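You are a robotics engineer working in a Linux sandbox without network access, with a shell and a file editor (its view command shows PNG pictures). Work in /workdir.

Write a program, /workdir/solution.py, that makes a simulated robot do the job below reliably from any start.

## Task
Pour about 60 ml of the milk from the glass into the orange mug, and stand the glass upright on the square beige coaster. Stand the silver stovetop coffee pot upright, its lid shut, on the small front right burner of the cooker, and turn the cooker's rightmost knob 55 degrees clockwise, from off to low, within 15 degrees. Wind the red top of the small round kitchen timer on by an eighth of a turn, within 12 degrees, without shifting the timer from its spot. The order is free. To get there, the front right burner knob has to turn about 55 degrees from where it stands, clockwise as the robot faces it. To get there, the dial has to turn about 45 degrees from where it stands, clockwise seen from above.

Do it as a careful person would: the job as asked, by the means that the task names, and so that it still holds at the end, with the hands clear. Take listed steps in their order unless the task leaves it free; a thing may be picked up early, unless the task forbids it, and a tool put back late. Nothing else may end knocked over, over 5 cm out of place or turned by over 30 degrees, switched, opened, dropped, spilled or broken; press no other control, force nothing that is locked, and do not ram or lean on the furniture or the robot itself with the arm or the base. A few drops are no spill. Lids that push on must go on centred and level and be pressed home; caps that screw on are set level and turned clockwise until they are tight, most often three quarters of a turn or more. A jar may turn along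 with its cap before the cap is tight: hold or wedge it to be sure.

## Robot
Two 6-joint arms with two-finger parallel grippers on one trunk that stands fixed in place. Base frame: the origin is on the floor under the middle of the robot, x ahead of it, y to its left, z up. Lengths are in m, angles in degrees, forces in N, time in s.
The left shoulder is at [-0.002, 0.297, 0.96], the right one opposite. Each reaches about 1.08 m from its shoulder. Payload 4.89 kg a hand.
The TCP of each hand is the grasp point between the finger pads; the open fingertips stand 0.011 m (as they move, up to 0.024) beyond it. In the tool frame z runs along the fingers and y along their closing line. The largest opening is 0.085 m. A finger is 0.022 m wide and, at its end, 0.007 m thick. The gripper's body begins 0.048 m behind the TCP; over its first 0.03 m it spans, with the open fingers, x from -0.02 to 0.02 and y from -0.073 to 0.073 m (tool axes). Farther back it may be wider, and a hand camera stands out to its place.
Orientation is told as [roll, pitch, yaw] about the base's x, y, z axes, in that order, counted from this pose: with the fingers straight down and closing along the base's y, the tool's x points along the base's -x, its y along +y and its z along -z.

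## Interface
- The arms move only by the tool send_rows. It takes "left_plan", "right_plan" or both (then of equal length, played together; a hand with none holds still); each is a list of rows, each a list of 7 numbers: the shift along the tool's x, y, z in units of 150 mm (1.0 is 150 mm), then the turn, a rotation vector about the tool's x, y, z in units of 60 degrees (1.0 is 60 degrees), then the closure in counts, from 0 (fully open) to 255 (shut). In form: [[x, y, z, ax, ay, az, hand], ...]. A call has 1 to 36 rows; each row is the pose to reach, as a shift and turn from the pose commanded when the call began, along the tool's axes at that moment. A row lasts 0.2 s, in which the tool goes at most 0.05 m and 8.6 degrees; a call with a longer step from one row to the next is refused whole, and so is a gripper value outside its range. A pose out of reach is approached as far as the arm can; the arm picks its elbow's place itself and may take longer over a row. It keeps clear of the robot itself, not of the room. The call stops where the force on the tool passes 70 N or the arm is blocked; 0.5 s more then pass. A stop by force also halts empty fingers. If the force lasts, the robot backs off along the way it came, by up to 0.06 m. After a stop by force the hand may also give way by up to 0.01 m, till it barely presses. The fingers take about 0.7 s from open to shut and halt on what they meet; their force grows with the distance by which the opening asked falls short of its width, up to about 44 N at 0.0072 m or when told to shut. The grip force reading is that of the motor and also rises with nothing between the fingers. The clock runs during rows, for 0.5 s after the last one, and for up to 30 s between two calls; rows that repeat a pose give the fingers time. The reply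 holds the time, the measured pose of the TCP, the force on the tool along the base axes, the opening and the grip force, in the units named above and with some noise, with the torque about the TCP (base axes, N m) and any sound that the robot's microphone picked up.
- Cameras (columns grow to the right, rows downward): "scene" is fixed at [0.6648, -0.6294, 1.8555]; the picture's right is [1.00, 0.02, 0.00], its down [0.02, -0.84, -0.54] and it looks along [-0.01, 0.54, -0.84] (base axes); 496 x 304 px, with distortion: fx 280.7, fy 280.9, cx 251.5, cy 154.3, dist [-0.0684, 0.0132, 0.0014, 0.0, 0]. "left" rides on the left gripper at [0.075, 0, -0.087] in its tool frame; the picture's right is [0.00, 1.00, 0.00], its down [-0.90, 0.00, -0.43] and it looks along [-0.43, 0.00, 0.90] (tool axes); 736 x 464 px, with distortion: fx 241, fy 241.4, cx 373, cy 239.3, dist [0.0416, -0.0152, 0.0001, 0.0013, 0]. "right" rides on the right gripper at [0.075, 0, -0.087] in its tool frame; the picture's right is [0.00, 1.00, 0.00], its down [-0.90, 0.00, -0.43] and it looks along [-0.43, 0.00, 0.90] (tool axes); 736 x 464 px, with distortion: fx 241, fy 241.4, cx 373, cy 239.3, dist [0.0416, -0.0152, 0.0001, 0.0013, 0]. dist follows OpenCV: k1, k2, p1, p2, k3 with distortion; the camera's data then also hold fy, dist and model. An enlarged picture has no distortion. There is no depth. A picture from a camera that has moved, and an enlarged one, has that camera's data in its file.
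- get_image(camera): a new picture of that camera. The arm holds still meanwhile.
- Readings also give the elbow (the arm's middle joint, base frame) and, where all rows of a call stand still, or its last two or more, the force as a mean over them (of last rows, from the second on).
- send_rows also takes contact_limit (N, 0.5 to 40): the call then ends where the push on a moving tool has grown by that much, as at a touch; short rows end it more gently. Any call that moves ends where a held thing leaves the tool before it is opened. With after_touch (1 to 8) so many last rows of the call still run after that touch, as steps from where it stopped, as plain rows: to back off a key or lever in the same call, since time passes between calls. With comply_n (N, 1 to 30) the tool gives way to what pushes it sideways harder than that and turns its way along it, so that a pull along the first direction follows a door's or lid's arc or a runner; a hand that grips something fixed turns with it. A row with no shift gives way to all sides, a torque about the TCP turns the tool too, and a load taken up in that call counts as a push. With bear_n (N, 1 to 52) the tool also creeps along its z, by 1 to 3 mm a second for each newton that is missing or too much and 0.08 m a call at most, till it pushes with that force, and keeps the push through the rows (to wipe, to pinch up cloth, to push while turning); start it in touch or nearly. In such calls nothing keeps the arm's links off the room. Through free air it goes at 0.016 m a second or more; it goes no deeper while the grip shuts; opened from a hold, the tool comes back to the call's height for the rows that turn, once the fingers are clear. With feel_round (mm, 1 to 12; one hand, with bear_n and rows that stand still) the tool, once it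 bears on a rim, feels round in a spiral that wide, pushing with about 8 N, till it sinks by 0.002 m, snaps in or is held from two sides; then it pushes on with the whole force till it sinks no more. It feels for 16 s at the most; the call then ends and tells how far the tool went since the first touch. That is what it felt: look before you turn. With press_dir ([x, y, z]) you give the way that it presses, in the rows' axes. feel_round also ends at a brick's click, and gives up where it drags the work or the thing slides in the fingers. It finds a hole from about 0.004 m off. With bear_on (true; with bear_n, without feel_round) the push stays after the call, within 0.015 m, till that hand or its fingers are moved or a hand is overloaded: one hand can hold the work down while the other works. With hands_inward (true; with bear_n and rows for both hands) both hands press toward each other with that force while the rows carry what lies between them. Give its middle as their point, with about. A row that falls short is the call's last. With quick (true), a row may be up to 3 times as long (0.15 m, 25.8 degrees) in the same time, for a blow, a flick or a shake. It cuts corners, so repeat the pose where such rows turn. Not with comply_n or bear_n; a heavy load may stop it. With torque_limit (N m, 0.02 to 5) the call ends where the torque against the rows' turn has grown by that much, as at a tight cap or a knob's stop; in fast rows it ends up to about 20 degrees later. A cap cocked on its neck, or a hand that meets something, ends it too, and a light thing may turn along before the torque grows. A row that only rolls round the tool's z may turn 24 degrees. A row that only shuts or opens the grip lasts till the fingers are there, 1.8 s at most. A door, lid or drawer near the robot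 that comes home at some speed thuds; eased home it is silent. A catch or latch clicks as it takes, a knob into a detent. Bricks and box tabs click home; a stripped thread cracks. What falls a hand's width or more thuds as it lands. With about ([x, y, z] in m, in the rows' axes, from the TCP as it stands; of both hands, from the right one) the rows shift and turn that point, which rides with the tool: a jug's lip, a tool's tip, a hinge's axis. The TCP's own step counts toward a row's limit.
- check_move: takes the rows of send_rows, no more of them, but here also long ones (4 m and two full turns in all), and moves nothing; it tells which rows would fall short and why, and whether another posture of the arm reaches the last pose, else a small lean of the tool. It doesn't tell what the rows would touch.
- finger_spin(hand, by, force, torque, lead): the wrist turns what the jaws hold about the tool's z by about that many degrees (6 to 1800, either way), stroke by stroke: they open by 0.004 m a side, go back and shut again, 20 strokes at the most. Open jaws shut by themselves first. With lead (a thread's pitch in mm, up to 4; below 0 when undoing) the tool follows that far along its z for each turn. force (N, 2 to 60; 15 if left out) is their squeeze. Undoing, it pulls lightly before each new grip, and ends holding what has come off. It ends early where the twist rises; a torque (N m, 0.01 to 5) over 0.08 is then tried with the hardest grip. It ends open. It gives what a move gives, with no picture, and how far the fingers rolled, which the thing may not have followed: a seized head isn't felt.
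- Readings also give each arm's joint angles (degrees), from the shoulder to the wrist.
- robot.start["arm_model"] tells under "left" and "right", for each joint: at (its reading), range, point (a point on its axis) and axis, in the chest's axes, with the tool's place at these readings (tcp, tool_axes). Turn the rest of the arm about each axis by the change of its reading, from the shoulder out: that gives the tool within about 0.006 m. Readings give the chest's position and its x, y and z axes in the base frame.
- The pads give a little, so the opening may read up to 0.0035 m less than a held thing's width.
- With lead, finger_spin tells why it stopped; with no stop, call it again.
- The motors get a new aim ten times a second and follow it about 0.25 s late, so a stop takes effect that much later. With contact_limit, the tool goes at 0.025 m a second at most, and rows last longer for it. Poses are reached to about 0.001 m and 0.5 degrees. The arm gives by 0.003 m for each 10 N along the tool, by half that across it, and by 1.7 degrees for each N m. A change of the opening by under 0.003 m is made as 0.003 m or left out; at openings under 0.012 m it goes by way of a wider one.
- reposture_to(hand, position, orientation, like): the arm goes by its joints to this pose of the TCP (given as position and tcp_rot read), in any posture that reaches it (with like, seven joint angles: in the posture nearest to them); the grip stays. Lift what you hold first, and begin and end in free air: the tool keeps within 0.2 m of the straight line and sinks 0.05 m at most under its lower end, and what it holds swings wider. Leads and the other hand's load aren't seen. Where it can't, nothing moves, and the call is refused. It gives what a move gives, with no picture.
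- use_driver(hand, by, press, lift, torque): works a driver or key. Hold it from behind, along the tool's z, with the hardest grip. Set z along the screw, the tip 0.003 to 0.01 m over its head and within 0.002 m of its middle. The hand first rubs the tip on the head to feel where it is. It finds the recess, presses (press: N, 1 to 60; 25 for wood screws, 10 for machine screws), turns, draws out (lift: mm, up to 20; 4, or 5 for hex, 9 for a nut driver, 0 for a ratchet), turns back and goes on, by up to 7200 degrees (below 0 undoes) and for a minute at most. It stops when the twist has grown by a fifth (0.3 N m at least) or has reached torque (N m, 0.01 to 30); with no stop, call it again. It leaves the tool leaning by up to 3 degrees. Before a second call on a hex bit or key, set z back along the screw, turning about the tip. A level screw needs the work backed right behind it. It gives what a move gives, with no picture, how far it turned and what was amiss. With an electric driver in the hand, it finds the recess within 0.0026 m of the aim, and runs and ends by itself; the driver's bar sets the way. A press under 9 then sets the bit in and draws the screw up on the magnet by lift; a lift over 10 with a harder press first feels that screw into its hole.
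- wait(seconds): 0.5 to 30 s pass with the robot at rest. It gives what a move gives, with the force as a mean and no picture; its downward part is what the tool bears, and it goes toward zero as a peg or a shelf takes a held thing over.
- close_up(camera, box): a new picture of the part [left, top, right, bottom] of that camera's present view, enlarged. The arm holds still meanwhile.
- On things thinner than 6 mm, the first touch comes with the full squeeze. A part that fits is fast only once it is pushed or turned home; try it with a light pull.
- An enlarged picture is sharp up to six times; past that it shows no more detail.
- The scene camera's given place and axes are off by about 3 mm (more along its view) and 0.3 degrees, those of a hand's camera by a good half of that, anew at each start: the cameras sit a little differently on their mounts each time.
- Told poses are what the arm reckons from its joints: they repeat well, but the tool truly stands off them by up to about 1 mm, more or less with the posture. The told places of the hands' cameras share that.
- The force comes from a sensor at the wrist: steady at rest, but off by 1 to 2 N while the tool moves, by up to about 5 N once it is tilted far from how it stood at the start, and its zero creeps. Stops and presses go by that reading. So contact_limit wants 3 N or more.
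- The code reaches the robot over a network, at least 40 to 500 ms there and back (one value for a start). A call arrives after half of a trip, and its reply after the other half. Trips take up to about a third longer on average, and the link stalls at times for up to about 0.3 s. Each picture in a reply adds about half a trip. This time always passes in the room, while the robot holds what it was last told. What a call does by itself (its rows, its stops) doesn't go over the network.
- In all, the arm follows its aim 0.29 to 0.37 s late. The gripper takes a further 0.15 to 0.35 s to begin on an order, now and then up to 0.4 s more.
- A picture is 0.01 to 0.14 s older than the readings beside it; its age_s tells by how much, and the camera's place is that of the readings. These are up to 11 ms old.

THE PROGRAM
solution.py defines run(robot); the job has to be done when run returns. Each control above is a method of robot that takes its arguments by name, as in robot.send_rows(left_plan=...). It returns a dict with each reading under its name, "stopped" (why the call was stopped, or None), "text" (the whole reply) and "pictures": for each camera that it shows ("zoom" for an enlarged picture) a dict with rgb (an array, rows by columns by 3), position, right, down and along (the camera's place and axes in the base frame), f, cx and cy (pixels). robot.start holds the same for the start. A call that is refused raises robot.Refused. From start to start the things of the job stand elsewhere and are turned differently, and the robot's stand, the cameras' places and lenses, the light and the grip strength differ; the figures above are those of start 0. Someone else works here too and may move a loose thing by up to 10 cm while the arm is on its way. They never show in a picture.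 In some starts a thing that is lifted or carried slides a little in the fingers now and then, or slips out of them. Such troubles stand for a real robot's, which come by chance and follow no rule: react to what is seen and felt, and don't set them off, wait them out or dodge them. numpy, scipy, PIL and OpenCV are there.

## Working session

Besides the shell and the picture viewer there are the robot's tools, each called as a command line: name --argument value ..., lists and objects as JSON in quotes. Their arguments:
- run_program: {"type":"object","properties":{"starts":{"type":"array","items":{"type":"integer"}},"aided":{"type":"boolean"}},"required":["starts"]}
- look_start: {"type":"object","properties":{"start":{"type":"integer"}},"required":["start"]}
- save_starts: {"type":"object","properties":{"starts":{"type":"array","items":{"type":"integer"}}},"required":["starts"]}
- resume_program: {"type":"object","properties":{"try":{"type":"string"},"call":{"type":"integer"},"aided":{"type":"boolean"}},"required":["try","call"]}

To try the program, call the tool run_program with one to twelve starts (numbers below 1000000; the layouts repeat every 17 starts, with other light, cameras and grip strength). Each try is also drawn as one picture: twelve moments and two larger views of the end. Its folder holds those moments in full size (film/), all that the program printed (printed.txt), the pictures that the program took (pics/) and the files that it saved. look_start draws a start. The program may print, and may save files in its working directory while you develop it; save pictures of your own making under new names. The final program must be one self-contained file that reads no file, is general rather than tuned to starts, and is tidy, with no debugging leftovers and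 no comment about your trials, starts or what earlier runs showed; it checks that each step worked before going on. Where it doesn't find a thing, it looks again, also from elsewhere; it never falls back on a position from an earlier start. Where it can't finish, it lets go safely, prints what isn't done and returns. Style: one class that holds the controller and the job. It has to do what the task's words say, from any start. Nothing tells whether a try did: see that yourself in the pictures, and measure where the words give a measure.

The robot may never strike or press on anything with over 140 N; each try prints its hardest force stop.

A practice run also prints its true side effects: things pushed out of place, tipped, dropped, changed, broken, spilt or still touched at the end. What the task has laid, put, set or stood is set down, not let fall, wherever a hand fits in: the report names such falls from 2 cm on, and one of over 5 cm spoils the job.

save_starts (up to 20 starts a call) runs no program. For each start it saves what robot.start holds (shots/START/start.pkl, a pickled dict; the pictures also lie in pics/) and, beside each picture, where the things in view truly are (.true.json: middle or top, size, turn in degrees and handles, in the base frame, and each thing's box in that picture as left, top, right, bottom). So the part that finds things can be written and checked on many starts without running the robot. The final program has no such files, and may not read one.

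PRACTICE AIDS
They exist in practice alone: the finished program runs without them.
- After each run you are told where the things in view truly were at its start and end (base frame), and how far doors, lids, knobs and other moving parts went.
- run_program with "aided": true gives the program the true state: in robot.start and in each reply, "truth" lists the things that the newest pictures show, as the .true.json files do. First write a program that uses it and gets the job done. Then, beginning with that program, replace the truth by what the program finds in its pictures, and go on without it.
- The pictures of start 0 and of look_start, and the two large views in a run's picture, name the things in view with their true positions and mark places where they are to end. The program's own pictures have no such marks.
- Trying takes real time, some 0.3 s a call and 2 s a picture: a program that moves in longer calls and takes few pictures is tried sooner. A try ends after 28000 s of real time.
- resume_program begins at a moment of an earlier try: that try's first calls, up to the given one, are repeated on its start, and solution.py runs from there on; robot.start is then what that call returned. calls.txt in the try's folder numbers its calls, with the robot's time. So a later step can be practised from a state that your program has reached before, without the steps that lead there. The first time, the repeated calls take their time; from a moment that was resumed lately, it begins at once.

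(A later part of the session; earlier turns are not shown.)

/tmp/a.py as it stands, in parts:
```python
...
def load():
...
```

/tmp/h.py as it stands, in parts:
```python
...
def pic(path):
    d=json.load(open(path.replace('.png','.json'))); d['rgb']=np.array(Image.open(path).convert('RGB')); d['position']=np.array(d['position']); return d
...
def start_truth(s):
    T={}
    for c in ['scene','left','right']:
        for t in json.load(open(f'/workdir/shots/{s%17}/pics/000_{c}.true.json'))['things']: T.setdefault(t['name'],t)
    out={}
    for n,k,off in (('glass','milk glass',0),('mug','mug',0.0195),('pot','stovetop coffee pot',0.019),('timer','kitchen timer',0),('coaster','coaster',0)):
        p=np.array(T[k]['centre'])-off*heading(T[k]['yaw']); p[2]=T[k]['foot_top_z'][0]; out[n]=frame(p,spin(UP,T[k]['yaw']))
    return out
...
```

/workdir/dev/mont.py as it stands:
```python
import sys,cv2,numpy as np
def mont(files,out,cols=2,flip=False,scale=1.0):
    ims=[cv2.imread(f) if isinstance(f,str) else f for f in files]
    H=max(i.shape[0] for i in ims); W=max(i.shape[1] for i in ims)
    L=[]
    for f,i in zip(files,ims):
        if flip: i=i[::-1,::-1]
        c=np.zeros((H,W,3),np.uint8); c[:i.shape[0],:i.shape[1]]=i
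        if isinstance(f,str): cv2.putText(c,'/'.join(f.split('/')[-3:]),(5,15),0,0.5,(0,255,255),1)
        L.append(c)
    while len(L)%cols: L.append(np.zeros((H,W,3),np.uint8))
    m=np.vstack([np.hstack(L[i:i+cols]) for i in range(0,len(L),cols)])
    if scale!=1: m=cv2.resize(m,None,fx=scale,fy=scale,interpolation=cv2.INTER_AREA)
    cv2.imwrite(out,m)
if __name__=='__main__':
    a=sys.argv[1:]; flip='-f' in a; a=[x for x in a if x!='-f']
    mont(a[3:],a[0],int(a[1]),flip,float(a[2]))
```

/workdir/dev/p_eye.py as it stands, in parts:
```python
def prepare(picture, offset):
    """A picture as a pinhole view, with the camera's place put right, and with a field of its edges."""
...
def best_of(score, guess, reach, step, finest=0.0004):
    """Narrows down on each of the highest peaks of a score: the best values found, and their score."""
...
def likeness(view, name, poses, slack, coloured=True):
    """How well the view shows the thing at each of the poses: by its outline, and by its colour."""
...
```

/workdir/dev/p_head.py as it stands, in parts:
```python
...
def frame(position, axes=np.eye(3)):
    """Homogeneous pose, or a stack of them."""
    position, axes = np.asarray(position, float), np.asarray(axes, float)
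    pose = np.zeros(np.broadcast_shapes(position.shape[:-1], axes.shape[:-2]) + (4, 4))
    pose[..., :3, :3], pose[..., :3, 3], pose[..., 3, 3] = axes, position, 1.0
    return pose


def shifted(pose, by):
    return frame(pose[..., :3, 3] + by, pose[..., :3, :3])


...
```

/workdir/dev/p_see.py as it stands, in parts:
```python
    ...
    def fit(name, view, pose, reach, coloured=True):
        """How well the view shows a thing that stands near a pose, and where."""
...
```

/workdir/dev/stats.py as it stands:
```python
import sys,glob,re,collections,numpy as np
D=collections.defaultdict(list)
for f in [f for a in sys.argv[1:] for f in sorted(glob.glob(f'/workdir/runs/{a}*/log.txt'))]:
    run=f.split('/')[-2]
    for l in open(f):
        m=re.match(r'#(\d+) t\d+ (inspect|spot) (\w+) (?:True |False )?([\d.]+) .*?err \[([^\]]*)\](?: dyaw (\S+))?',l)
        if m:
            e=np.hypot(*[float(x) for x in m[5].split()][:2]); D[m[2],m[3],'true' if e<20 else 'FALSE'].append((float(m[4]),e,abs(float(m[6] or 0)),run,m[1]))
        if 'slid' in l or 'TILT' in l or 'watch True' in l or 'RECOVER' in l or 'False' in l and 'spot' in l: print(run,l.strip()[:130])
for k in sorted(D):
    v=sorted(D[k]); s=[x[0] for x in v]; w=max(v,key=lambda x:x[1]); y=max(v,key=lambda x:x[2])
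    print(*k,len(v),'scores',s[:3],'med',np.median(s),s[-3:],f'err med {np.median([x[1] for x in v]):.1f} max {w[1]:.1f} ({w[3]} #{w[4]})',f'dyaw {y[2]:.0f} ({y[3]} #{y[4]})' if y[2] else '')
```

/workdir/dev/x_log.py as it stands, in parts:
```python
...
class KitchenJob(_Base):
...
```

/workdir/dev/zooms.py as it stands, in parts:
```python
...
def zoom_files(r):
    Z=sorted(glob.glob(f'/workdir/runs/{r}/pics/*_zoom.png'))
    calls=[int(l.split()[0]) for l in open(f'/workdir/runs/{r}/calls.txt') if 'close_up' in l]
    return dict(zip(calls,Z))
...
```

```bash
cd /workdir; cut -c1-150 runs/011_start32/log.txt | sed -n 1,175p
```

```text
#4 t4 cooker [0.592512  0.3304128 0.928    ] [-2.5  0.4  0. ]
#10 t4 inspect timer 0.77 [ 0.534 -0.062  0.91 ] yaw 0 err [1.2 0.6 0. ] [0.73 0.77 0.29]
#13 t4 inspect mug 0.81 [0.785 0.03  0.91 ] yaw -68 err [2.5 0.3 0. ] dyaw 0 [0.51 0.81 0.78]
#16 t4 inspect pot 0.69 [0.629 0.04  0.91 ] yaw 92 err [ 0.6 -0.4  0. ] dyaw 2 [0.69 0.6  0.51]
#19 t4 inspect glass 0.61 [ 0.93  -0.211  0.91 ] yaw 0 err [1.5 0.7 0. ] [0.61 0.56 0.45]
#22 t4 inspect coaster 0.73 [ 0.637 -0.287  0.91 ] yaw -22 err [2.1 0.9 0. ] [0.73 0.71 0.53]
#24 t4 inspect shaker 0.46 [ 0.84 -0.4   0.91] yaw 0 [0.41 0.46]
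#24 t4 == place_pot
#24 t4 take pot left 0.081
#29 t21 watch False 0.6s
#30 t21 spot pot True 0.55 [0.627 0.041 0.91 ] yaw 89 err [-1.   0.8  0. ] dyaw -1 
#32 t24 spot pot True 0.53 [0.628 0.041 0.91 ] yaw 88 err [-0.1  0.8  0. ] dyaw -2 
#36 t32 load pot  0.0809 [0.628 0.041 0.929] yaw 88 err [-0.3  0.6  0.3] dyaw -2 tilt 0 
#37 t38 load pot  0.0809 [0.594 0.331 0.954] yaw 90 err [-1.   0.5  0.1] dyaw -2 tilt 0 
#40 t38 watch False 0.5s
   #41 t40.9 ['stopped in row 9 (left hand): the force on the tool changed ']
#44 t45 spot pot True 0.63 [0.593 0.33  0.928] yaw 90 err [-1.   0.2  0. ] dyaw -2 
#49 t51 watch False 0.5s
#49 t51 == serve_milk
#49 t51 plan pour az 32 gamma -70 lift 15 onset 48.0 end 74.0
#49 t51 take glass right 0.0635
#54 t59 watch False 0.6s
#55 t59 spot glass True 0.45 [ 0.93 -0.21  0.91] yaw 0 err [2.1 1.5 0. ] [145.6]
#57 t62 spot glass True 0.4 [ 0.93 -0.21  0.91] yaw 0 err [1.8 1.5 0. ] [146.4]
#60 t67 spot glass True 0.42 [ 0.931 -0.21   0.91 ] yaw 0 err [3.4 1.9 0. ] [143.9]
#63 t71 load glass  0.0626 [ 0.931 -0.21   0.93 ] yaw -0 err [ 3.1 -0.1 -0.1] tilt 0 [142.2]
#63 t71 plan pour az 32 gamma -60 lift 15 onset 48.0 end 65.6
#65 t79 load glass  0.0615 [0.651 0.097 0.962] yaw 18 err [2.5 1.1 1.1] TILT 1 tilt 0 [140.6]
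#70 t79 inspect coaster 0.76 [ 0.635 -0.308  0.91 ] yaw -22 err [ -0.2 -20.4   0. ] [0.   0.76]
#72 t79 inspect coaster 0.52 [ 0.638 -0.3    0.91 ] yaw -23 err [  3.3 -11.9   0. ] [0.   0.52]
#73 t79 inspect shaker 0.1 [ 0.847 -0.407  0.91 ] yaw 0 err [ 9.1 -7.   0. ] [0.1]
#74 t79 inspect shaker 0.13 [ 0.966 -0.53   0.91 ] yaw 0 err [ 128.5 -129.7    0. ] [0.13]
#75 t79 inspect shaker 0.1 [ 0.833 -0.448  0.91 ] yaw 0 err [ -4.8 -47.7   0. ] [0.1]
#75 t79 watch True 0.9s
#75 t79 plan pour az 32 gamma -60 lift 15 onset 48.3 end 65.8
#77 t84 load glass  0.0615 [0.652 0.097 0.96 ] yaw 18 err [2.4 1.4 0.5] TILT 1 tilt 0 [139.7]
#81 t84 inspect shaker 0.09 [ 0.832 -0.43   0.91 ] yaw 0 err [ -6.3 -29.9   0. ] [0.09]
#82 t84 inspect shaker 0.13 [ 0.954 -0.522  0.91 ] yaw 0 err [ 116.4 -121.8    0. ] [0.13]
#82 t84 watch False 0.7s
#83 t84 spot mug True 0.71 [0.787 0.03  0.91 ] yaw -67 err [ 4.  -0.5  0. ] dyaw 1 
#89 t95 load glass  0.0615 [0.693 0.075 1.001] yaw 25 err [ 1.5  1.5 23.9] TILT 38 tilt 38 [139.7]
#94 t95 inspect coaster 0.68 [ 0.638 -0.29   0.91 ] yaw -21 err [ 2.9 -1.5  0. ] [0.68 0.05]
#96 t95 inspect coaster 0.47 [ 0.636 -0.294  0.91 ] yaw -21 err [ 1.2 -6.1  0. ] [0.47 0.  ]
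#97 t95 inspect shaker 0.08 [ 0.836 -0.414  0.91 ] yaw 0 err [ -1.7 -13.7   0. ] [0.08]
#98 t95 inspect shaker 0.12 [ 0.809 -0.384  0.91 ] yaw 0 err [-29.4  15.9   0. ] [0.12]
#100 t95 inspect shaker 0.12 [ 0.948 -0.286  0.91 ] yaw 0 err [110.5 114.2   0. ] [0.12 0.03]
#100 t95 watch True 1.0s
#100 t95 plan pour az 32 gamma -60 lift 15 onset 48.5 end 66.0
#102 t102 load glass slid 0.0609 [0.656 0.1   0.966] yaw 19 err [0.4 1.  2.6] TILT 1 tilt 0 [141.4]
#107 t102 inspect coaster 0.76 [ 0.635 -0.308  0.91 ] yaw -22 err [ -0.2 -20.3   0. ] [0.   0.76]
#109 t102 inspect coaster 0.52 [ 0.638 -0.3    0.91 ] yaw -23 err [  3.4 -11.8   0. ] [0.   0.52]
#110 t102 inspect shaker 0.1 [ 0.855 -0.407  0.91 ] yaw 0 err [16.8 -6.9  0. ] [0.1]
#111 t102 inspect shaker 0.15 [ 0.976 -0.533  0.91 ] yaw 0 err [ 137.6 -132.7    0. ] [0.15]
#112 t102 inspect shaker 0.09 [ 0.841 -0.449  0.91 ] yaw 0 err [  3.4 -48.9   0. ] [0.09]
#112 t102 watch True 0.9s
#112 t102 plan pour az 32 gamma -60 lift 15 onset 48.8 end 66.2
#114 t106 load glass  0.0609 [0.654 0.098 0.955] yaw 18 err [0.7 0.5 3.1] TILT 1 tilt 0 [140.6]
#117 t106 watch False 0.5s
#118 t106 spot mug True 0.71 [0.787 0.03  0.91 ] yaw -68 err [ 4.1 -0.1  0. ] dyaw 0 
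#124 t117 load glass  0.0609 [0.693 0.076 0.991] yaw 25 err [ 1.1  0.1 26.9] TILT 38 tilt 39 [140.6]
#129 t117 inspect coaster 0.71 [ 0.638 -0.289  0.91 ] yaw -21 err [ 2.9 -1.1  0. ] [0.71 0.04]
#131 t117 inspect coaster 0.46 [ 0.636 -0.294  0.91 ] yaw -21 err [ 1.4 -6.1  0. ] [0.46 0.01]
#132 t117 inspect shaker 0.11 [ 0.832 -0.416  0.91 ] yaw 0 err [ -6.3 -15.5   0. ] [0.11]
#133 t117 inspect shaker 0.12 [ 0.766 -0.348  0.91 ] yaw 0 err [-72.   52.5   0. ] [0.12]
#134 t117 inspect shaker 0.1 [ 0.744 -0.325  0.91 ] yaw 0 err [-93.7  75.    0. ] [0.1]
#134 t117 watch True 0.9s
#134 t117 plan pour az 32 gamma -60 lift 15 onset 48.9 end 66.3
#136 t123 load glass  0.0609 [0.652 0.097 0.956] yaw 18 err [-1.4 -0.4  2.7] TILT 1 tilt 0 [141.4]
#141 t123 inspect coaster 0.77 [ 0.635 -0.308  0.91 ] yaw -22 err [ -0.2 -20.4   0. ] [0.   0.77]
#143 t123 inspect coaster 0.53 [ 0.638 -0.3    0.91 ] yaw -22 err [  3.2 -11.9   0. ] [0.   0.53]
#143 t123 watch True 0.8s
#145 t132 load glass  0.0609 [ 0.635 -0.309  0.941] yaw 0 err [-1.5 -0.7  2.9] TILT 1 tilt 0 [142.2]
#148 t132 watch False 0.6s
   #149 t135.5 ['stopped in row 8 (right hand): the force on the tool changed']
#152 t139 spot glass True 0.49 [ 0.643 -0.308  0.917] yaw 0 err [6.1 0.5 0. ] [138.9]
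#160 t145 inspect coaster 0.48 [ 0.634 -0.286  0.91 ] yaw -22 err [-1.3  2.4  0. ] [0.47 0.44 0.48]
#163 t145 inspect coaster 0.48 [ 0.638 -0.3    0.91 ] yaw -22 err [  3.3 -12.    0. ] [0.29 0.18 0.48]
#163 t145 watch True 0.9s
#163 t145 == serve_milk
#163 t145 plan pour az 32 gamma -70 lift 15 onset 48.0 end 74.0
#163 t145 take glass right 0.0635
#168 t154 watch False 0.6s
#169 t154 spot glass True 0.45 [ 0.639 -0.307  0.917] yaw 0 err [1.9 0.8 0. ] [146.4]
#171 t157 spot glass True 0.42 [ 0.642 -0.308  0.917] yaw 0 err [5.5 0.3 0. ] [138.9]
#174 t162 spot glass True 0.38 [ 0.64  -0.307  0.917] yaw 0 err [3.5 1.1 0. ] [143.1]
#177 t166 load glass  0.0619 [ 0.64  -0.307  0.937] yaw 0 err [3.3 2.2 0. ] tilt 0 [140.6]
#177 t166 plan pour az 22 gamma 60 lift 15 onset 49.0 end 66.4
#179 t170 load glass  0.0612 [ 0.761 -0.117  0.961] yaw 11 err [2.2 2.9 0.9] TILT 1 tilt 0 [140.6]
#182 t170 watch False 0.6s
#183 t170 spot mug True 0.68 [0.786 0.033 0.91 ] yaw -68 err [2.8 3.1 0. ] dyaw 0 
#189 t181 load glass  0.0612 [ 0.767 -0.069  1.003] yaw 7 err [ 1.7  1.5 25.6] TILT 39 tilt 39 [140.6]
#194 t181 inspect shaker 0.11 [ 0.956 -0.438  0.91 ] yaw 0 err [117.5 -37.7   0. ] [0.11 0.1 ]
#197 t181 inspect shaker 0.14 [ 0.957 -0.385  0.91 ] yaw 0 err [119.4  15.5   0. ] [0.09 0.14 0.02]
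#199 t181 inspect shaker 0.1 [ 0.94  -0.536  0.91 ] yaw 0 err [ 101.7 -136.4    0. ] [0.1  0.08]
#199 t181 watch False 0.9s
#204 t199 load glass slid 0.0609 [ 0.762 -0.115  0.966] yaw 11 err [1.3 1.9 0.3] tilt 1 [82.4]
#206 t203 load glass  0.0609 [ 0.634 -0.285  0.941] yaw 5 err [0.9 1.2 0.9] TILT 1 tilt 0 [77.]
#209 t203 watch False 0.5s
   #210 t206.2 ['stopped in row 8 (right hand): the force on the tool changed']
#213 t210 spot glass True 0.43 [ 0.636 -0.286  0.917] yaw 5 err [2.7 1.4 0. ] [79.3]
#218 t216 watch False 0.5s
#218 t216 == turn_knob
#221 t225 knob -0.8 (0.0, array([ 1.7,  1.2, -2.5]))
   #225 t234.1 ['heard: click']
#228 t238 knob 55.0 (55.9, array([ 2.2,  2.6, -2.2]))
#233 t245 watch False 0.5s
#233 t245 == wind_timer
#235 t249 spot timer True 0.78 [ 0.534 -0.063  0.91 ] yaw 0 err [1.2 0.1 0. ] 
#235 t249 timer yaw 40.0 mark None 0.0
#237 t252 spot timer True 0.72 [ 0.534 -0.062  0.91 ] yaw 0 err [0.7 0.6 0. ] 
#237 t252 timer yaw -60.0 mark None 0.0
#239 t258 spot timer True 0.79 [ 0.535 -0.063  0.91 ] yaw 0 err [1.9 0.1 0. ] 
#239 t258 timer yaw 120.0 mark None 0.0
#241 t261 spot timer True 0.69 [ 0.535 -0.062  0.91 ] yaw 0 err [1.6 0.6 0. ] 
#241 t261 timer yaw -180.0 mark 358 0.0
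#243 t263 spot timer True 0.72 [ 0.535 -0.062  0.91 ] yaw 0 err [2.  0.6 0. ] 
#252 t281 spot timer True 0.68 [ 0.535 -0.061  0.91 ] yaw 0 err [1.7 0.8 0. ] 
#252 t281 timer yaw -180.0 mark 358 46.2
#252 t281 RECOVER
```

```bash
cd /workdir; python3 - <<'EOF'
import pickle
d=pickle.load(open('shots/0/start.pkl','rb'))
print(d['arm_model']['right']['range'], d['arm_model']['left']['range'])
EOF
tail -5 runs/011_start32/calls.txt | cut -c1-300; python3 dev/stats.py 011 | grep -v TILT | cut -c1-200
```

```text
[[-170.0, 170.0], [-95.0, 112.0], [0.0, 0.0], [2.0, 164.0], [-66.0, 273.0], [-170.0, 170.0], [-175.0, 175.0]] [[-170.0, 170.0], [-95.0, 112.0], [0.0, 0.0], [2.0, 164.0], [-66.0, 273.0], [-170.0, 170.0], [-175.0, 175.0]]
248 274.4 s send_rows
249 276.4 s send_rows
250 278.4 s send_rows
251 280.6 s send_rows
252 280.9 s close_up
011_start28 #34 t27 RECOVER
011_start28 #131 t129 RECOVER
011_start28 #144 t139 watch True 0.9s
011_start28 #186 t172 watch True 0.8s
011_start29 #98 t127 RECOVER
011_start32 #75 t79 watch True 0.9s
011_start32 #100 t95 watch True 1.0s
011_start32 #112 t102 watch True 0.9s
011_start32 #134 t117 watch True 0.9s
011_start32 #143 t123 watch True 0.8s
011_start32 #163 t145 watch True 0.9s
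011_start32 #204 t199 load glass slid 0.0609 [ 0.762 -0.115  0.966] yaw 11 err [1.3 1.9 0.3] tilt 1 [82.4]
011_start32 #252 t281 RECOVER
011_start34 #90 t90 watch True 1.0s
inspect coaster FALSE 6 scores [0.19, 0.25, 0.25] med 0.505 [0.76, 0.76, 0.77] err med 50.5 max 382.3 (011_start31 #25) 
inspect coaster true 25 scores [0.21, 0.46, 0.47] med 0.65 [0.82, 0.86, 0.86] err med 3.1 max 12.4 (011_start32 #163) 
inspect glass true 12 scores [0.58, 0.59, 0.6] med 0.615 [0.67, 0.67, 0.75] err med 1.5 max 5.2 (011_start30 #19) 
inspect mug true 12 scores [0.74, 0.75, 0.76] med 0.785 [0.81, 0.82, 0.83] err med 2.9 max 5.1 (011_start50 #54) dyaw 1 (011_start28 #13)
inspect pot true 12 scores [0.61, 0.62, 0.63] med 0.635 [0.73, 0.75, 0.76] err med 1.9 max 3.8 (011_start34 #16) dyaw 19 (011_start29 #119)
inspect shaker FALSE 25 scores [0.09, 0.09, 0.09] med 0.13 [0.23, 0.24, 0.26] err med 111.0 max 191.2 (011_start32 #111) 
inspect shaker true 13 scores [0.08, 0.1, 0.1] med 0.39 [0.4, 0.4, 0.59] err med 8.0 max 19.6 (011_start28 #82) 
inspect timer FALSE 1 scores [0.18] med 0.18 [0.18] err med 21.5 max 21.5 (011_start28 #144) 
inspect timer true 15 scores [0.71, 0.75, 0.76] med 0.77 [0.79, 0.83, 0.84] err med 1.3 max 2.1 (011_start50 #51) 
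spot glass true 43 scores [0.33, 0.35, 0.38] med 0.46 [0.64, 0.66, 0.68] err med 2.4 max 6.1 (011_start32 #152) 
spot mug true 11 scores [0.62, 0.62, 0.62] med 0.67 [0.71, 0.71, 0.71] err med 3.3 max 4.6 (011_start52 #74) dyaw 3 (011_start34 #73)
spot pot true 30 scores [0.33, 0.35, 0.36] med 0.535 [0.66, 0.69, 0.7] err med 1.4 max 3.4 (011_start30 #38) dyaw 108 (011_start34 #34)
spot timer true 41 scores [0.59, 0.61, 0.63] med 0.72 [0.79, 0.8, 0.81] err med 1.3 max 3.1 (011_start52 #125) 
```

```bash
cd /workdir; cut -c1-150 runs/011_start34/log.txt | sed -n 1,50p; grep -c . runs/011_start34/log.txt; grep dyaw runs/011*/log.txt | awk '{for(i=1;i<=NF;i++) if($i=="dyaw" && ($(i+1)>6 || $(i+1)<-6)) print}' | cut -c1-150
```

```text
#4 t4 cooker [0.6463872 0.2800704 0.928    ] [1.4 0.1 0. ]
#10 t4 inspect timer 0.79 [ 0.689 -0.279  0.91 ] yaw 0 err [-1.6 -0.1  0. ] [0.66 0.79 0.68]
#13 t4 inspect mug 0.76 [ 0.97  -0.068  0.91 ] yaw -154 err [-3.3 -2.5  0. ] dyaw 0 [0.36 0.76 0.76]
#16 t4 inspect pot 0.63 [0.749 0.007 0.91 ] yaw 54 err [ 2.9 -2.4  0. ] dyaw 0 [0.59 0.63 0.55]
#19 t4 inspect glass 0.59 [ 0.956 -0.266  0.91 ] yaw 0 err [-3.8 -0.6  0. ] [0.42 0.59 0.46]
#22 t4 inspect coaster 0.74 [ 0.729 -0.392  0.91 ] yaw -36 err [-2.9 -0.2  0. ] [0.31 0.74 0.52]
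#25 t4 inspect coaster 0.76 [ 0.729 -0.392  0.91 ] yaw 54 err [-2.9 -0.2  0. ] [0.31 0.76 0.5 ]
#28 t4 inspect shaker 0.45 [ 0.975 -0.448  0.91 ] yaw 0 [0.36 0.39 0.45]
#28 t4 == place_pot
#28 t4 take pot left 0.081
#33 t20 watch False 0.6s
#34 t20 spot pot True 0.45 [0.746 0.01  0.91 ] yaw -54 err [ 0.1 -0.1  0. ] dyaw -108 
#36 t25 spot pot True 0.33 [0.747 0.007 0.91 ] yaw 51 err [ 1.6 -2.6  0. ] dyaw -3 
#40 t35 load pot  0.0792 [0.747 0.007 0.93 ] yaw 51 err [ 0.1  0.2 -0.1] dyaw -1 tilt 0 
#41 t40 load pot  0.0792 [0.646 0.28  0.953] yaw 35 err [-1.2  0.8  0.9] dyaw -1 tilt 0 
#44 t40 watch False 0.4s
   #45 t43.7 ['stopped in row 9 (left hand): the force on the tool changed ']
#48 t47 spot pot True 0.58 [0.646 0.28  0.928] yaw 35 err [-0.5  0.8  0. ] dyaw -1 
#53 t53 watch False 0.5s
#53 t53 == serve_milk
#53 t53 plan pour az 21 gamma -80 lift 23 onset 48.0 end 74.0
#53 t53 take glass right 0.0635
#58 t62 watch False 0.6s
#59 t62 spot glass True 0.59 [ 0.958 -0.266  0.91 ] yaw 0 err [-2.3 -0.6  0. ] [132.2]
#61 t64 spot glass True 0.58 [ 0.959 -0.265  0.91 ] yaw 0 err [-1.3 -0.1  0. ] [130.6]
#64 t69 spot glass True 0.53 [ 0.959 -0.265  0.91 ] yaw 0 err [-0.9  0.4  0. ] [129.7]
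#67 t72 load glass  0.0615 [ 0.96  -0.265  0.93 ] yaw 0 err [-0.3 -0.6 -0.2] tilt 0 [132.2]
#67 t72 plan pour az 21 gamma -80 lift 14 onset 51.8 end 68.6
#69 t80 load glass  0.0615 [0.886 0.056 0.959] yaw 1 err [-0.3 -0.   0.3] tilt 0 [130.6]
#72 t80 watch False 0.5s
#73 t80 spot mug True 0.62 [ 0.971 -0.064  0.91 ] yaw -151 err [-2.8  1.8  0. ] dyaw 3 
#79 t90 load glass  0.0615 [0.907 0.024 1.005] yaw 8 err [-0.4 -1.3 30.9] TILT 42 tilt 42 [130.6]
#84 t90 inspect shaker 0.39 [ 0.988 -0.457  0.91 ] yaw 0 err [ 7.1 -7.4  0. ] [0.2  0.39]
#86 t90 inspect shaker 0.4 [ 0.987 -0.455  0.91 ] yaw 0 err [ 6.4 -4.6  0. ] [0.19 0.4 ]
#88 t90 inspect shaker 0.16 [ 1.005 -0.498  0.91 ] yaw 0 err [ 23.8 -47.7   0. ] [0.13 0.16]
#90 t90 inspect shaker 0.39 [ 0.987 -0.455  0.91 ] yaw 0 err [ 6.4 -4.8  0. ] [0.18 0.39]
#90 t90 watch True 1.0s
#90 t90 plan pour az 21 gamma -80 lift 12 onset 52.0 end 68.8
#92 t96 load glass  0.0615 [0.886 0.06  0.96 ] yaw 1 err [-0.8  0.3  0.5] tilt 0 [131.4]
#95 t96 watch False 0.6s
#96 t96 spot mug True 0.62 [ 0.971 -0.064  0.91 ] yaw -154 err [-2.5  1.5  0. ] dyaw -0 
#102 t106 load glass  0.0615 [0.908 0.023 1.005] yaw 8 err [ 0.2 -0.4 31.3] TILT 42 tilt 42 [131.4]
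#105 t106 watch False 0.5s
#110 t122 load glass  0.0615 [0.886 0.059 0.959] yaw 1 err [-0.2  0.3  0.3] tilt 0 [66.2]
#112 t130 load glass  0.0615 [ 0.728 -0.392  0.944] yaw -0 err [-1.1  0.3  0.6] tilt 0 [67.8]
#115 t130 watch False 0.6s
   #116 t133.7 ['stopped in row 9 (right hand): the force on the tool changed']
#119 t138 spot glass True 0.64 [ 0.728 -0.392  0.917] yaw 0 err [-1.2 -0.4  0. ] [68.5]
#124 t144 watch False 0.6s
#124 t144 == turn_knob
65
runs/011_start28/log.txt:#30 t20 spot pot True 0.56 [0.848 0.028 0.91 ] yaw 46 err [ 0.5 -1.3  0. ] dyaw 33 
runs/011_start28/log.txt:#32 t23 spot pot True 0.44 [0.847 0.029 0.91 ] yaw 46 err [-1. -1.  0.] dyaw 33 
runs/011_start28/log.txt:#127 t122 spot pot True 0.54 [0.848 0.028 0.91 ] yaw 46 err [ 0.8 -1.4  0. ] dyaw 33 
runs/011_start28/log.txt:#129 t126 spot pot True 0.45 [0.847 0.029 0.91 ] yaw 46 err [-0.7 -0.9  0. ] dyaw 33 
runs/011_start28/log.txt:#170 t154 spot pot True 0.56 [0.848 0.029 0.91 ] yaw 46 err [ 0.1 -1.2  0. ] dyaw 33 
runs/011_start28/log.txt:#172 t157 spot pot True 0.45 [0.847 0.029 0.91 ] yaw 46 err [-0.7 -1.2  0. ] dyaw 33 
runs/011_start28/log.txt:#176 t166 load pot  0.0801 [0.847 0.029 0.93 ] yaw 46 err [-1.7  0.3  0.2] dyaw 33 tilt 0 
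runs/011_start28/log.txt:#177 t172 load pot  0.0803 [0.645 0.278 0.952] yaw 20 err [-1.1  0.8  0.6] dyaw 33 tilt 0 
runs/011_start28/log.txt:#187 t175 load pot  0.0803 [0.646 0.277 0.953] yaw 20 err [-0.8  0.6 -0.2] dyaw 33 tilt 0 
runs/011_start28/log.txt:#194 t182 spot pot True 0.52 [0.646 0.276 0.928] yaw 20 err [-0.1 -0.9  0. ] dyaw 33 
runs/011_start29/log.txt:#119 t151 inspect pot 0.76 [0.598 0.331 0.928] yaw 104 err [0.7 0.  0. ] dyaw 19 [0.76 0.57 0.73]
runs/011_start34/log.txt:#34 t20 spot pot True 0.45 [0.746 0.01  0.91 ] yaw -54 err [ 0.1 -0.1  0. ] dyaw -108 
```

```bash
cd /workdir; cat dev/zooms.py; head -12 runs/011_start32/calls.txt; ls runs/011_start32/pics | head -20; ls runs
```

```text
"""python3 dev/zooms.py cols scale run:call,call ... -> /tmp/m.png (call numbers of calls.txt)"""
import sys,glob,subprocess
def zoom_files(r):
    Z=sorted(glob.glob(f'/workdir/runs/{r}/pics/*_zoom.png'))
    calls=[int(l.split()[0]) for l in open(f'/workdir/runs/{r}/calls.txt') if 'close_up' in l]
    return dict(zip(calls,Z))
if __name__=='__main__':
    fs=[]
    for a in sys.argv[3:]:
        r,ns=a.split(':'); Z=zoom_files(r)
        fs+=[Z[int(n)] for n in ns.split(',')]
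    subprocess.run(['python3','/workdir/dev/mont.py','/tmp/m.png',*sys.argv[1:3],*fs])
1 2.7 s send_rows
2 4.3 s send_rows
3 4.4 s get_image
4 4.6 s get_image
5 5.3 s close_up
6 5.5 s close_up
7 5.7 s close_up
8 6.4 s close_up
9 6.6 s close_up
10 6.8 s close_up
11 7.6 s close_up
12 7.8 s close_up
000_left.json
000_left.png
000_right.json
000_right.png
000_scene.json
000_scene.png
003_left.json
003_left.png
004_right.json
004_right.png
005_zoom.json
005_zoom.png
007_zoom.json
007_zoom.png
008_zoom.json
008_zoom.png
009_zoom.json
009_zoom.png
010_zoom.json
010_zoom.png
002_start0
003_start0
004_start0
005_start0
006_start1
006_start10
006_start11
006_start12
006_start2
006_start3
006_start4
006_start5
006_start6
006_start7
006_start8
006_start9
007_start11
007_start12
007_start13
007_start14
007_start2
007_start3
007_start4
007_start8
008_start18
008_start26
009_start17
009_start33
009_start35
009_start43
010_start19
010_start20
010_start21
010_start22
010_start23
010_start24
010_start25
010_start27
011_start28
011_start29
011_start30
011_start31
011_start32
011_start34
011_start50
011_start52
```

```bash
cd /workdir; cat > /tmp/t_scene.py <<'EOF'
exec(open('/tmp/h.py').read())
import os,time
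runs=sorted(r for r in os.listdir('/workdir/runs') if r[:3] in('009','010','011'))
def burner(s):
    for c in ['scene','left','right']:
        for t in json.load(open(f'/workdir/shots/{s%17}/pics/000_{c}.true.json'))['things']:
            if t['name']=='front right burner': return np.array(t['top'])
for r in runs:
    s=int(r.split('start')[1]); T=start_truth(s); B=burner(s)
    p0=pic(f'/workdir/runs/{r}/pics/000_scene.png')
    Z=zoom_files(r); pz=pic(Z[7]); assert np.allclose(pz['position'],p0['position'])
    def errs(off):
        v=prepare(pz,off); out=[]
        for n,P in T.items():
            m,f=KitchenJob.fit(n,v,P,0.026); out.append(np.hypot(*(f-P)[:2,3])*1000 if m>0.3 else np.nan)
        return np.array(out)
    v0=prepare(p0,np.zeros(3)); t=time.time()
    ec,mc=best_of(lambda e,sl: likeness(v0,'cooker',frame(B-e@v0['axes']),sl),np.zeros(3),[0.03,0.03,0],[0.003]*3)
    vz=prepare(pz,np.zeros(3))
    ea,ma=best_of(lambda e,sl: sum(likeness(vz,n,shifted(P,-e@vz['axes']),sl) for n,P in T.items()),np.zeros(3),[0.027,0.027,0.024],[0.003,0.003,0.008])
    np.set_printoptions(precision=0)
    print(r,'raw',errs(np.zeros(3)),'cooker',ec*1000,round(mc,2),errs(ec),'things',ea*1000,round(ma/5,2),errs(ea),f'{time.time()-t:.1f}',flush=True)
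EOF
python3 /tmp/t_scene.py
```

```text
009_start17 raw [ 6. 10.  9.  6.  5.] cooker [-10.   8.   0.] 0.9 [9. 6. 7. 9. 9.] things [-2.  6.  5.] 0.45 [2. 1. 0. 1. 1.] 0.6
009_start33 raw [5. 6. 3. 4. 5.] cooker [11. -4.  0.] 0.64 [16. 16. 13. 17. 15.] things [1. 3. 8.] 0.5 [1. 2. 1. 1. 3.] 0.6
009_start35 raw [8. 9. 9. 9. 5.] cooker [-0.  5.  0.] 0.89 [6. 6. 7. 6. 4.] things [6. 6. 1.] 0.49 [0. 0. 1. 0. 3.] 0.6
009_start43 raw [7. 6. 5. 7. 8.] cooker [13.  2.  0.] 0.41 [6. 8. 8. 6. 9.] things [  6.   2. -10.] 0.52 [0. 1. 1. 1. 3.] 0.6
010_start19 raw [3. 6. 3. 5. 4.] cooker [10. -3.  0.] 0.33 [ 9.  9. 10. 12.  7.] things [3. 2. 1.] 0.45 [1. 2. 1. 2. 4.] 0.6
010_start20 raw [ 9.  8. 11.  8.  8.] cooker [-12.   6.   0.] 0.9 [10.  9.  9. 10. 10.] things [-3.  8.  2.] 0.55 [0. 1. 1. 0. 1.] 0.6
010_start21 raw [13. 14. 10.  3. 12.] cooker [8. 4. 0.] 0.3 [ 9. 11.  9.  7.  9.] things [0. 7. 0.] 0.44 [ 1.  2.  0. 10.  2.] 0.6
010_start22 raw [12.  8.  8.  3.  8.] cooker [4. 3. 0.] 0.27 [6. 4. 5. 4. 3.] things [1. 4. 3.] 0.51 [2. 2. 2. 4. 1.] 0.6
010_start23 raw [nan 11.  8.  9. 10.] cooker [15. -1.  0.] 0.33 [nan  8. 10.  7.  5.] things [ 9.  0. -1.] 0.36 [nan  4.  4.  4.  1.] 0.6
010_start24 raw [2. 2. 1. 3. 4.] cooker [ 6. -4.  0.] 0.38 [7. 7. 8. 8. 7.] things [-1. -2.  0.] 0.55 [1. 0. 1. 1. 2.] 0.5
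010_start25 raw [nan  6.  9.  7.  6.] cooker [2. 6. 0.] 0.8 [nan  6.  4.  7.  7.] things [7. 3. 6.] 0.41 [nan  1.  2.  1.  0.] 0.6
010_start27 raw [ 7. 11.  9. 10.  5.] cooker [1. 4. 0.] 0.9 [2. 6. 4. 4. 1.] things [ 3.  5. -1.] 0.5 [1. 3. 1. 2. 2.] 0.6
011_start28 raw [nan 10.  9.  3.  3.] cooker [6. 4. 0.] 0.39 [nan  8.  7.  7.  7.] things [-1.  4. -1.] 0.4 [nan  3.  3.  2.  4.] 0.6
011_start29 raw [8. 9. 8. 7. 8.] cooker [3. 3. 0.] 0.93 [4. 5. 4. 3. 4.] things [ 6.  3. -3.] 0.54 [0. 2. 1. 2. 1.] 0.6
011_start30 raw [7. 7. 6. 5. 7.] cooker [ 7. -1.  0.] 0.29 [1. 3. 2. 2. 1.] things [ 6. -0.  1.] 0.55 [2. 2. 1. 1. 3.] 0.6
011_start31 raw [6. 7. 8. 6. 5.] cooker [2. 2. 0.] 0.88 [3. 4. 4. 3. 2.] things [5. 4. 1.] 0.5 [1. 2. 1. 2. 1.] 0.6
011_start32 raw [20. 15. 15.  9. 20.] cooker [-2. 10.  0.] 0.29 [5. 2. 1. 6. 3.] things [-0. 10.  7.] 0.43 [1. 1. 0. 7. 1.] 0.6
011_start34 raw [10. 10.  9.  9. 11.] cooker [5. 2. 0.] 0.28 [4. 5. 4. 4. 5.] things [5. 4. 6.] 0.42 [2. 1. 1. 1. 3.] 0.6
011_start50 raw [7. 5. 6. 7. 7.] cooker [5. 0. 0.] 0.94 [2. 0. 1. 2. 2.] things [6. 0. 3.] 0.52 [1. 1. 1. 1. 1.] 0.6
011_start52 raw [ 3.  2.  4. 10. nan] cooker [ 6. -6.  0.] 0.31 [12.  9. 12.  9. nan] things [-3. -0.  3.] 0.39 [ 1.  1.  1.  9. nan] 0.6
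```

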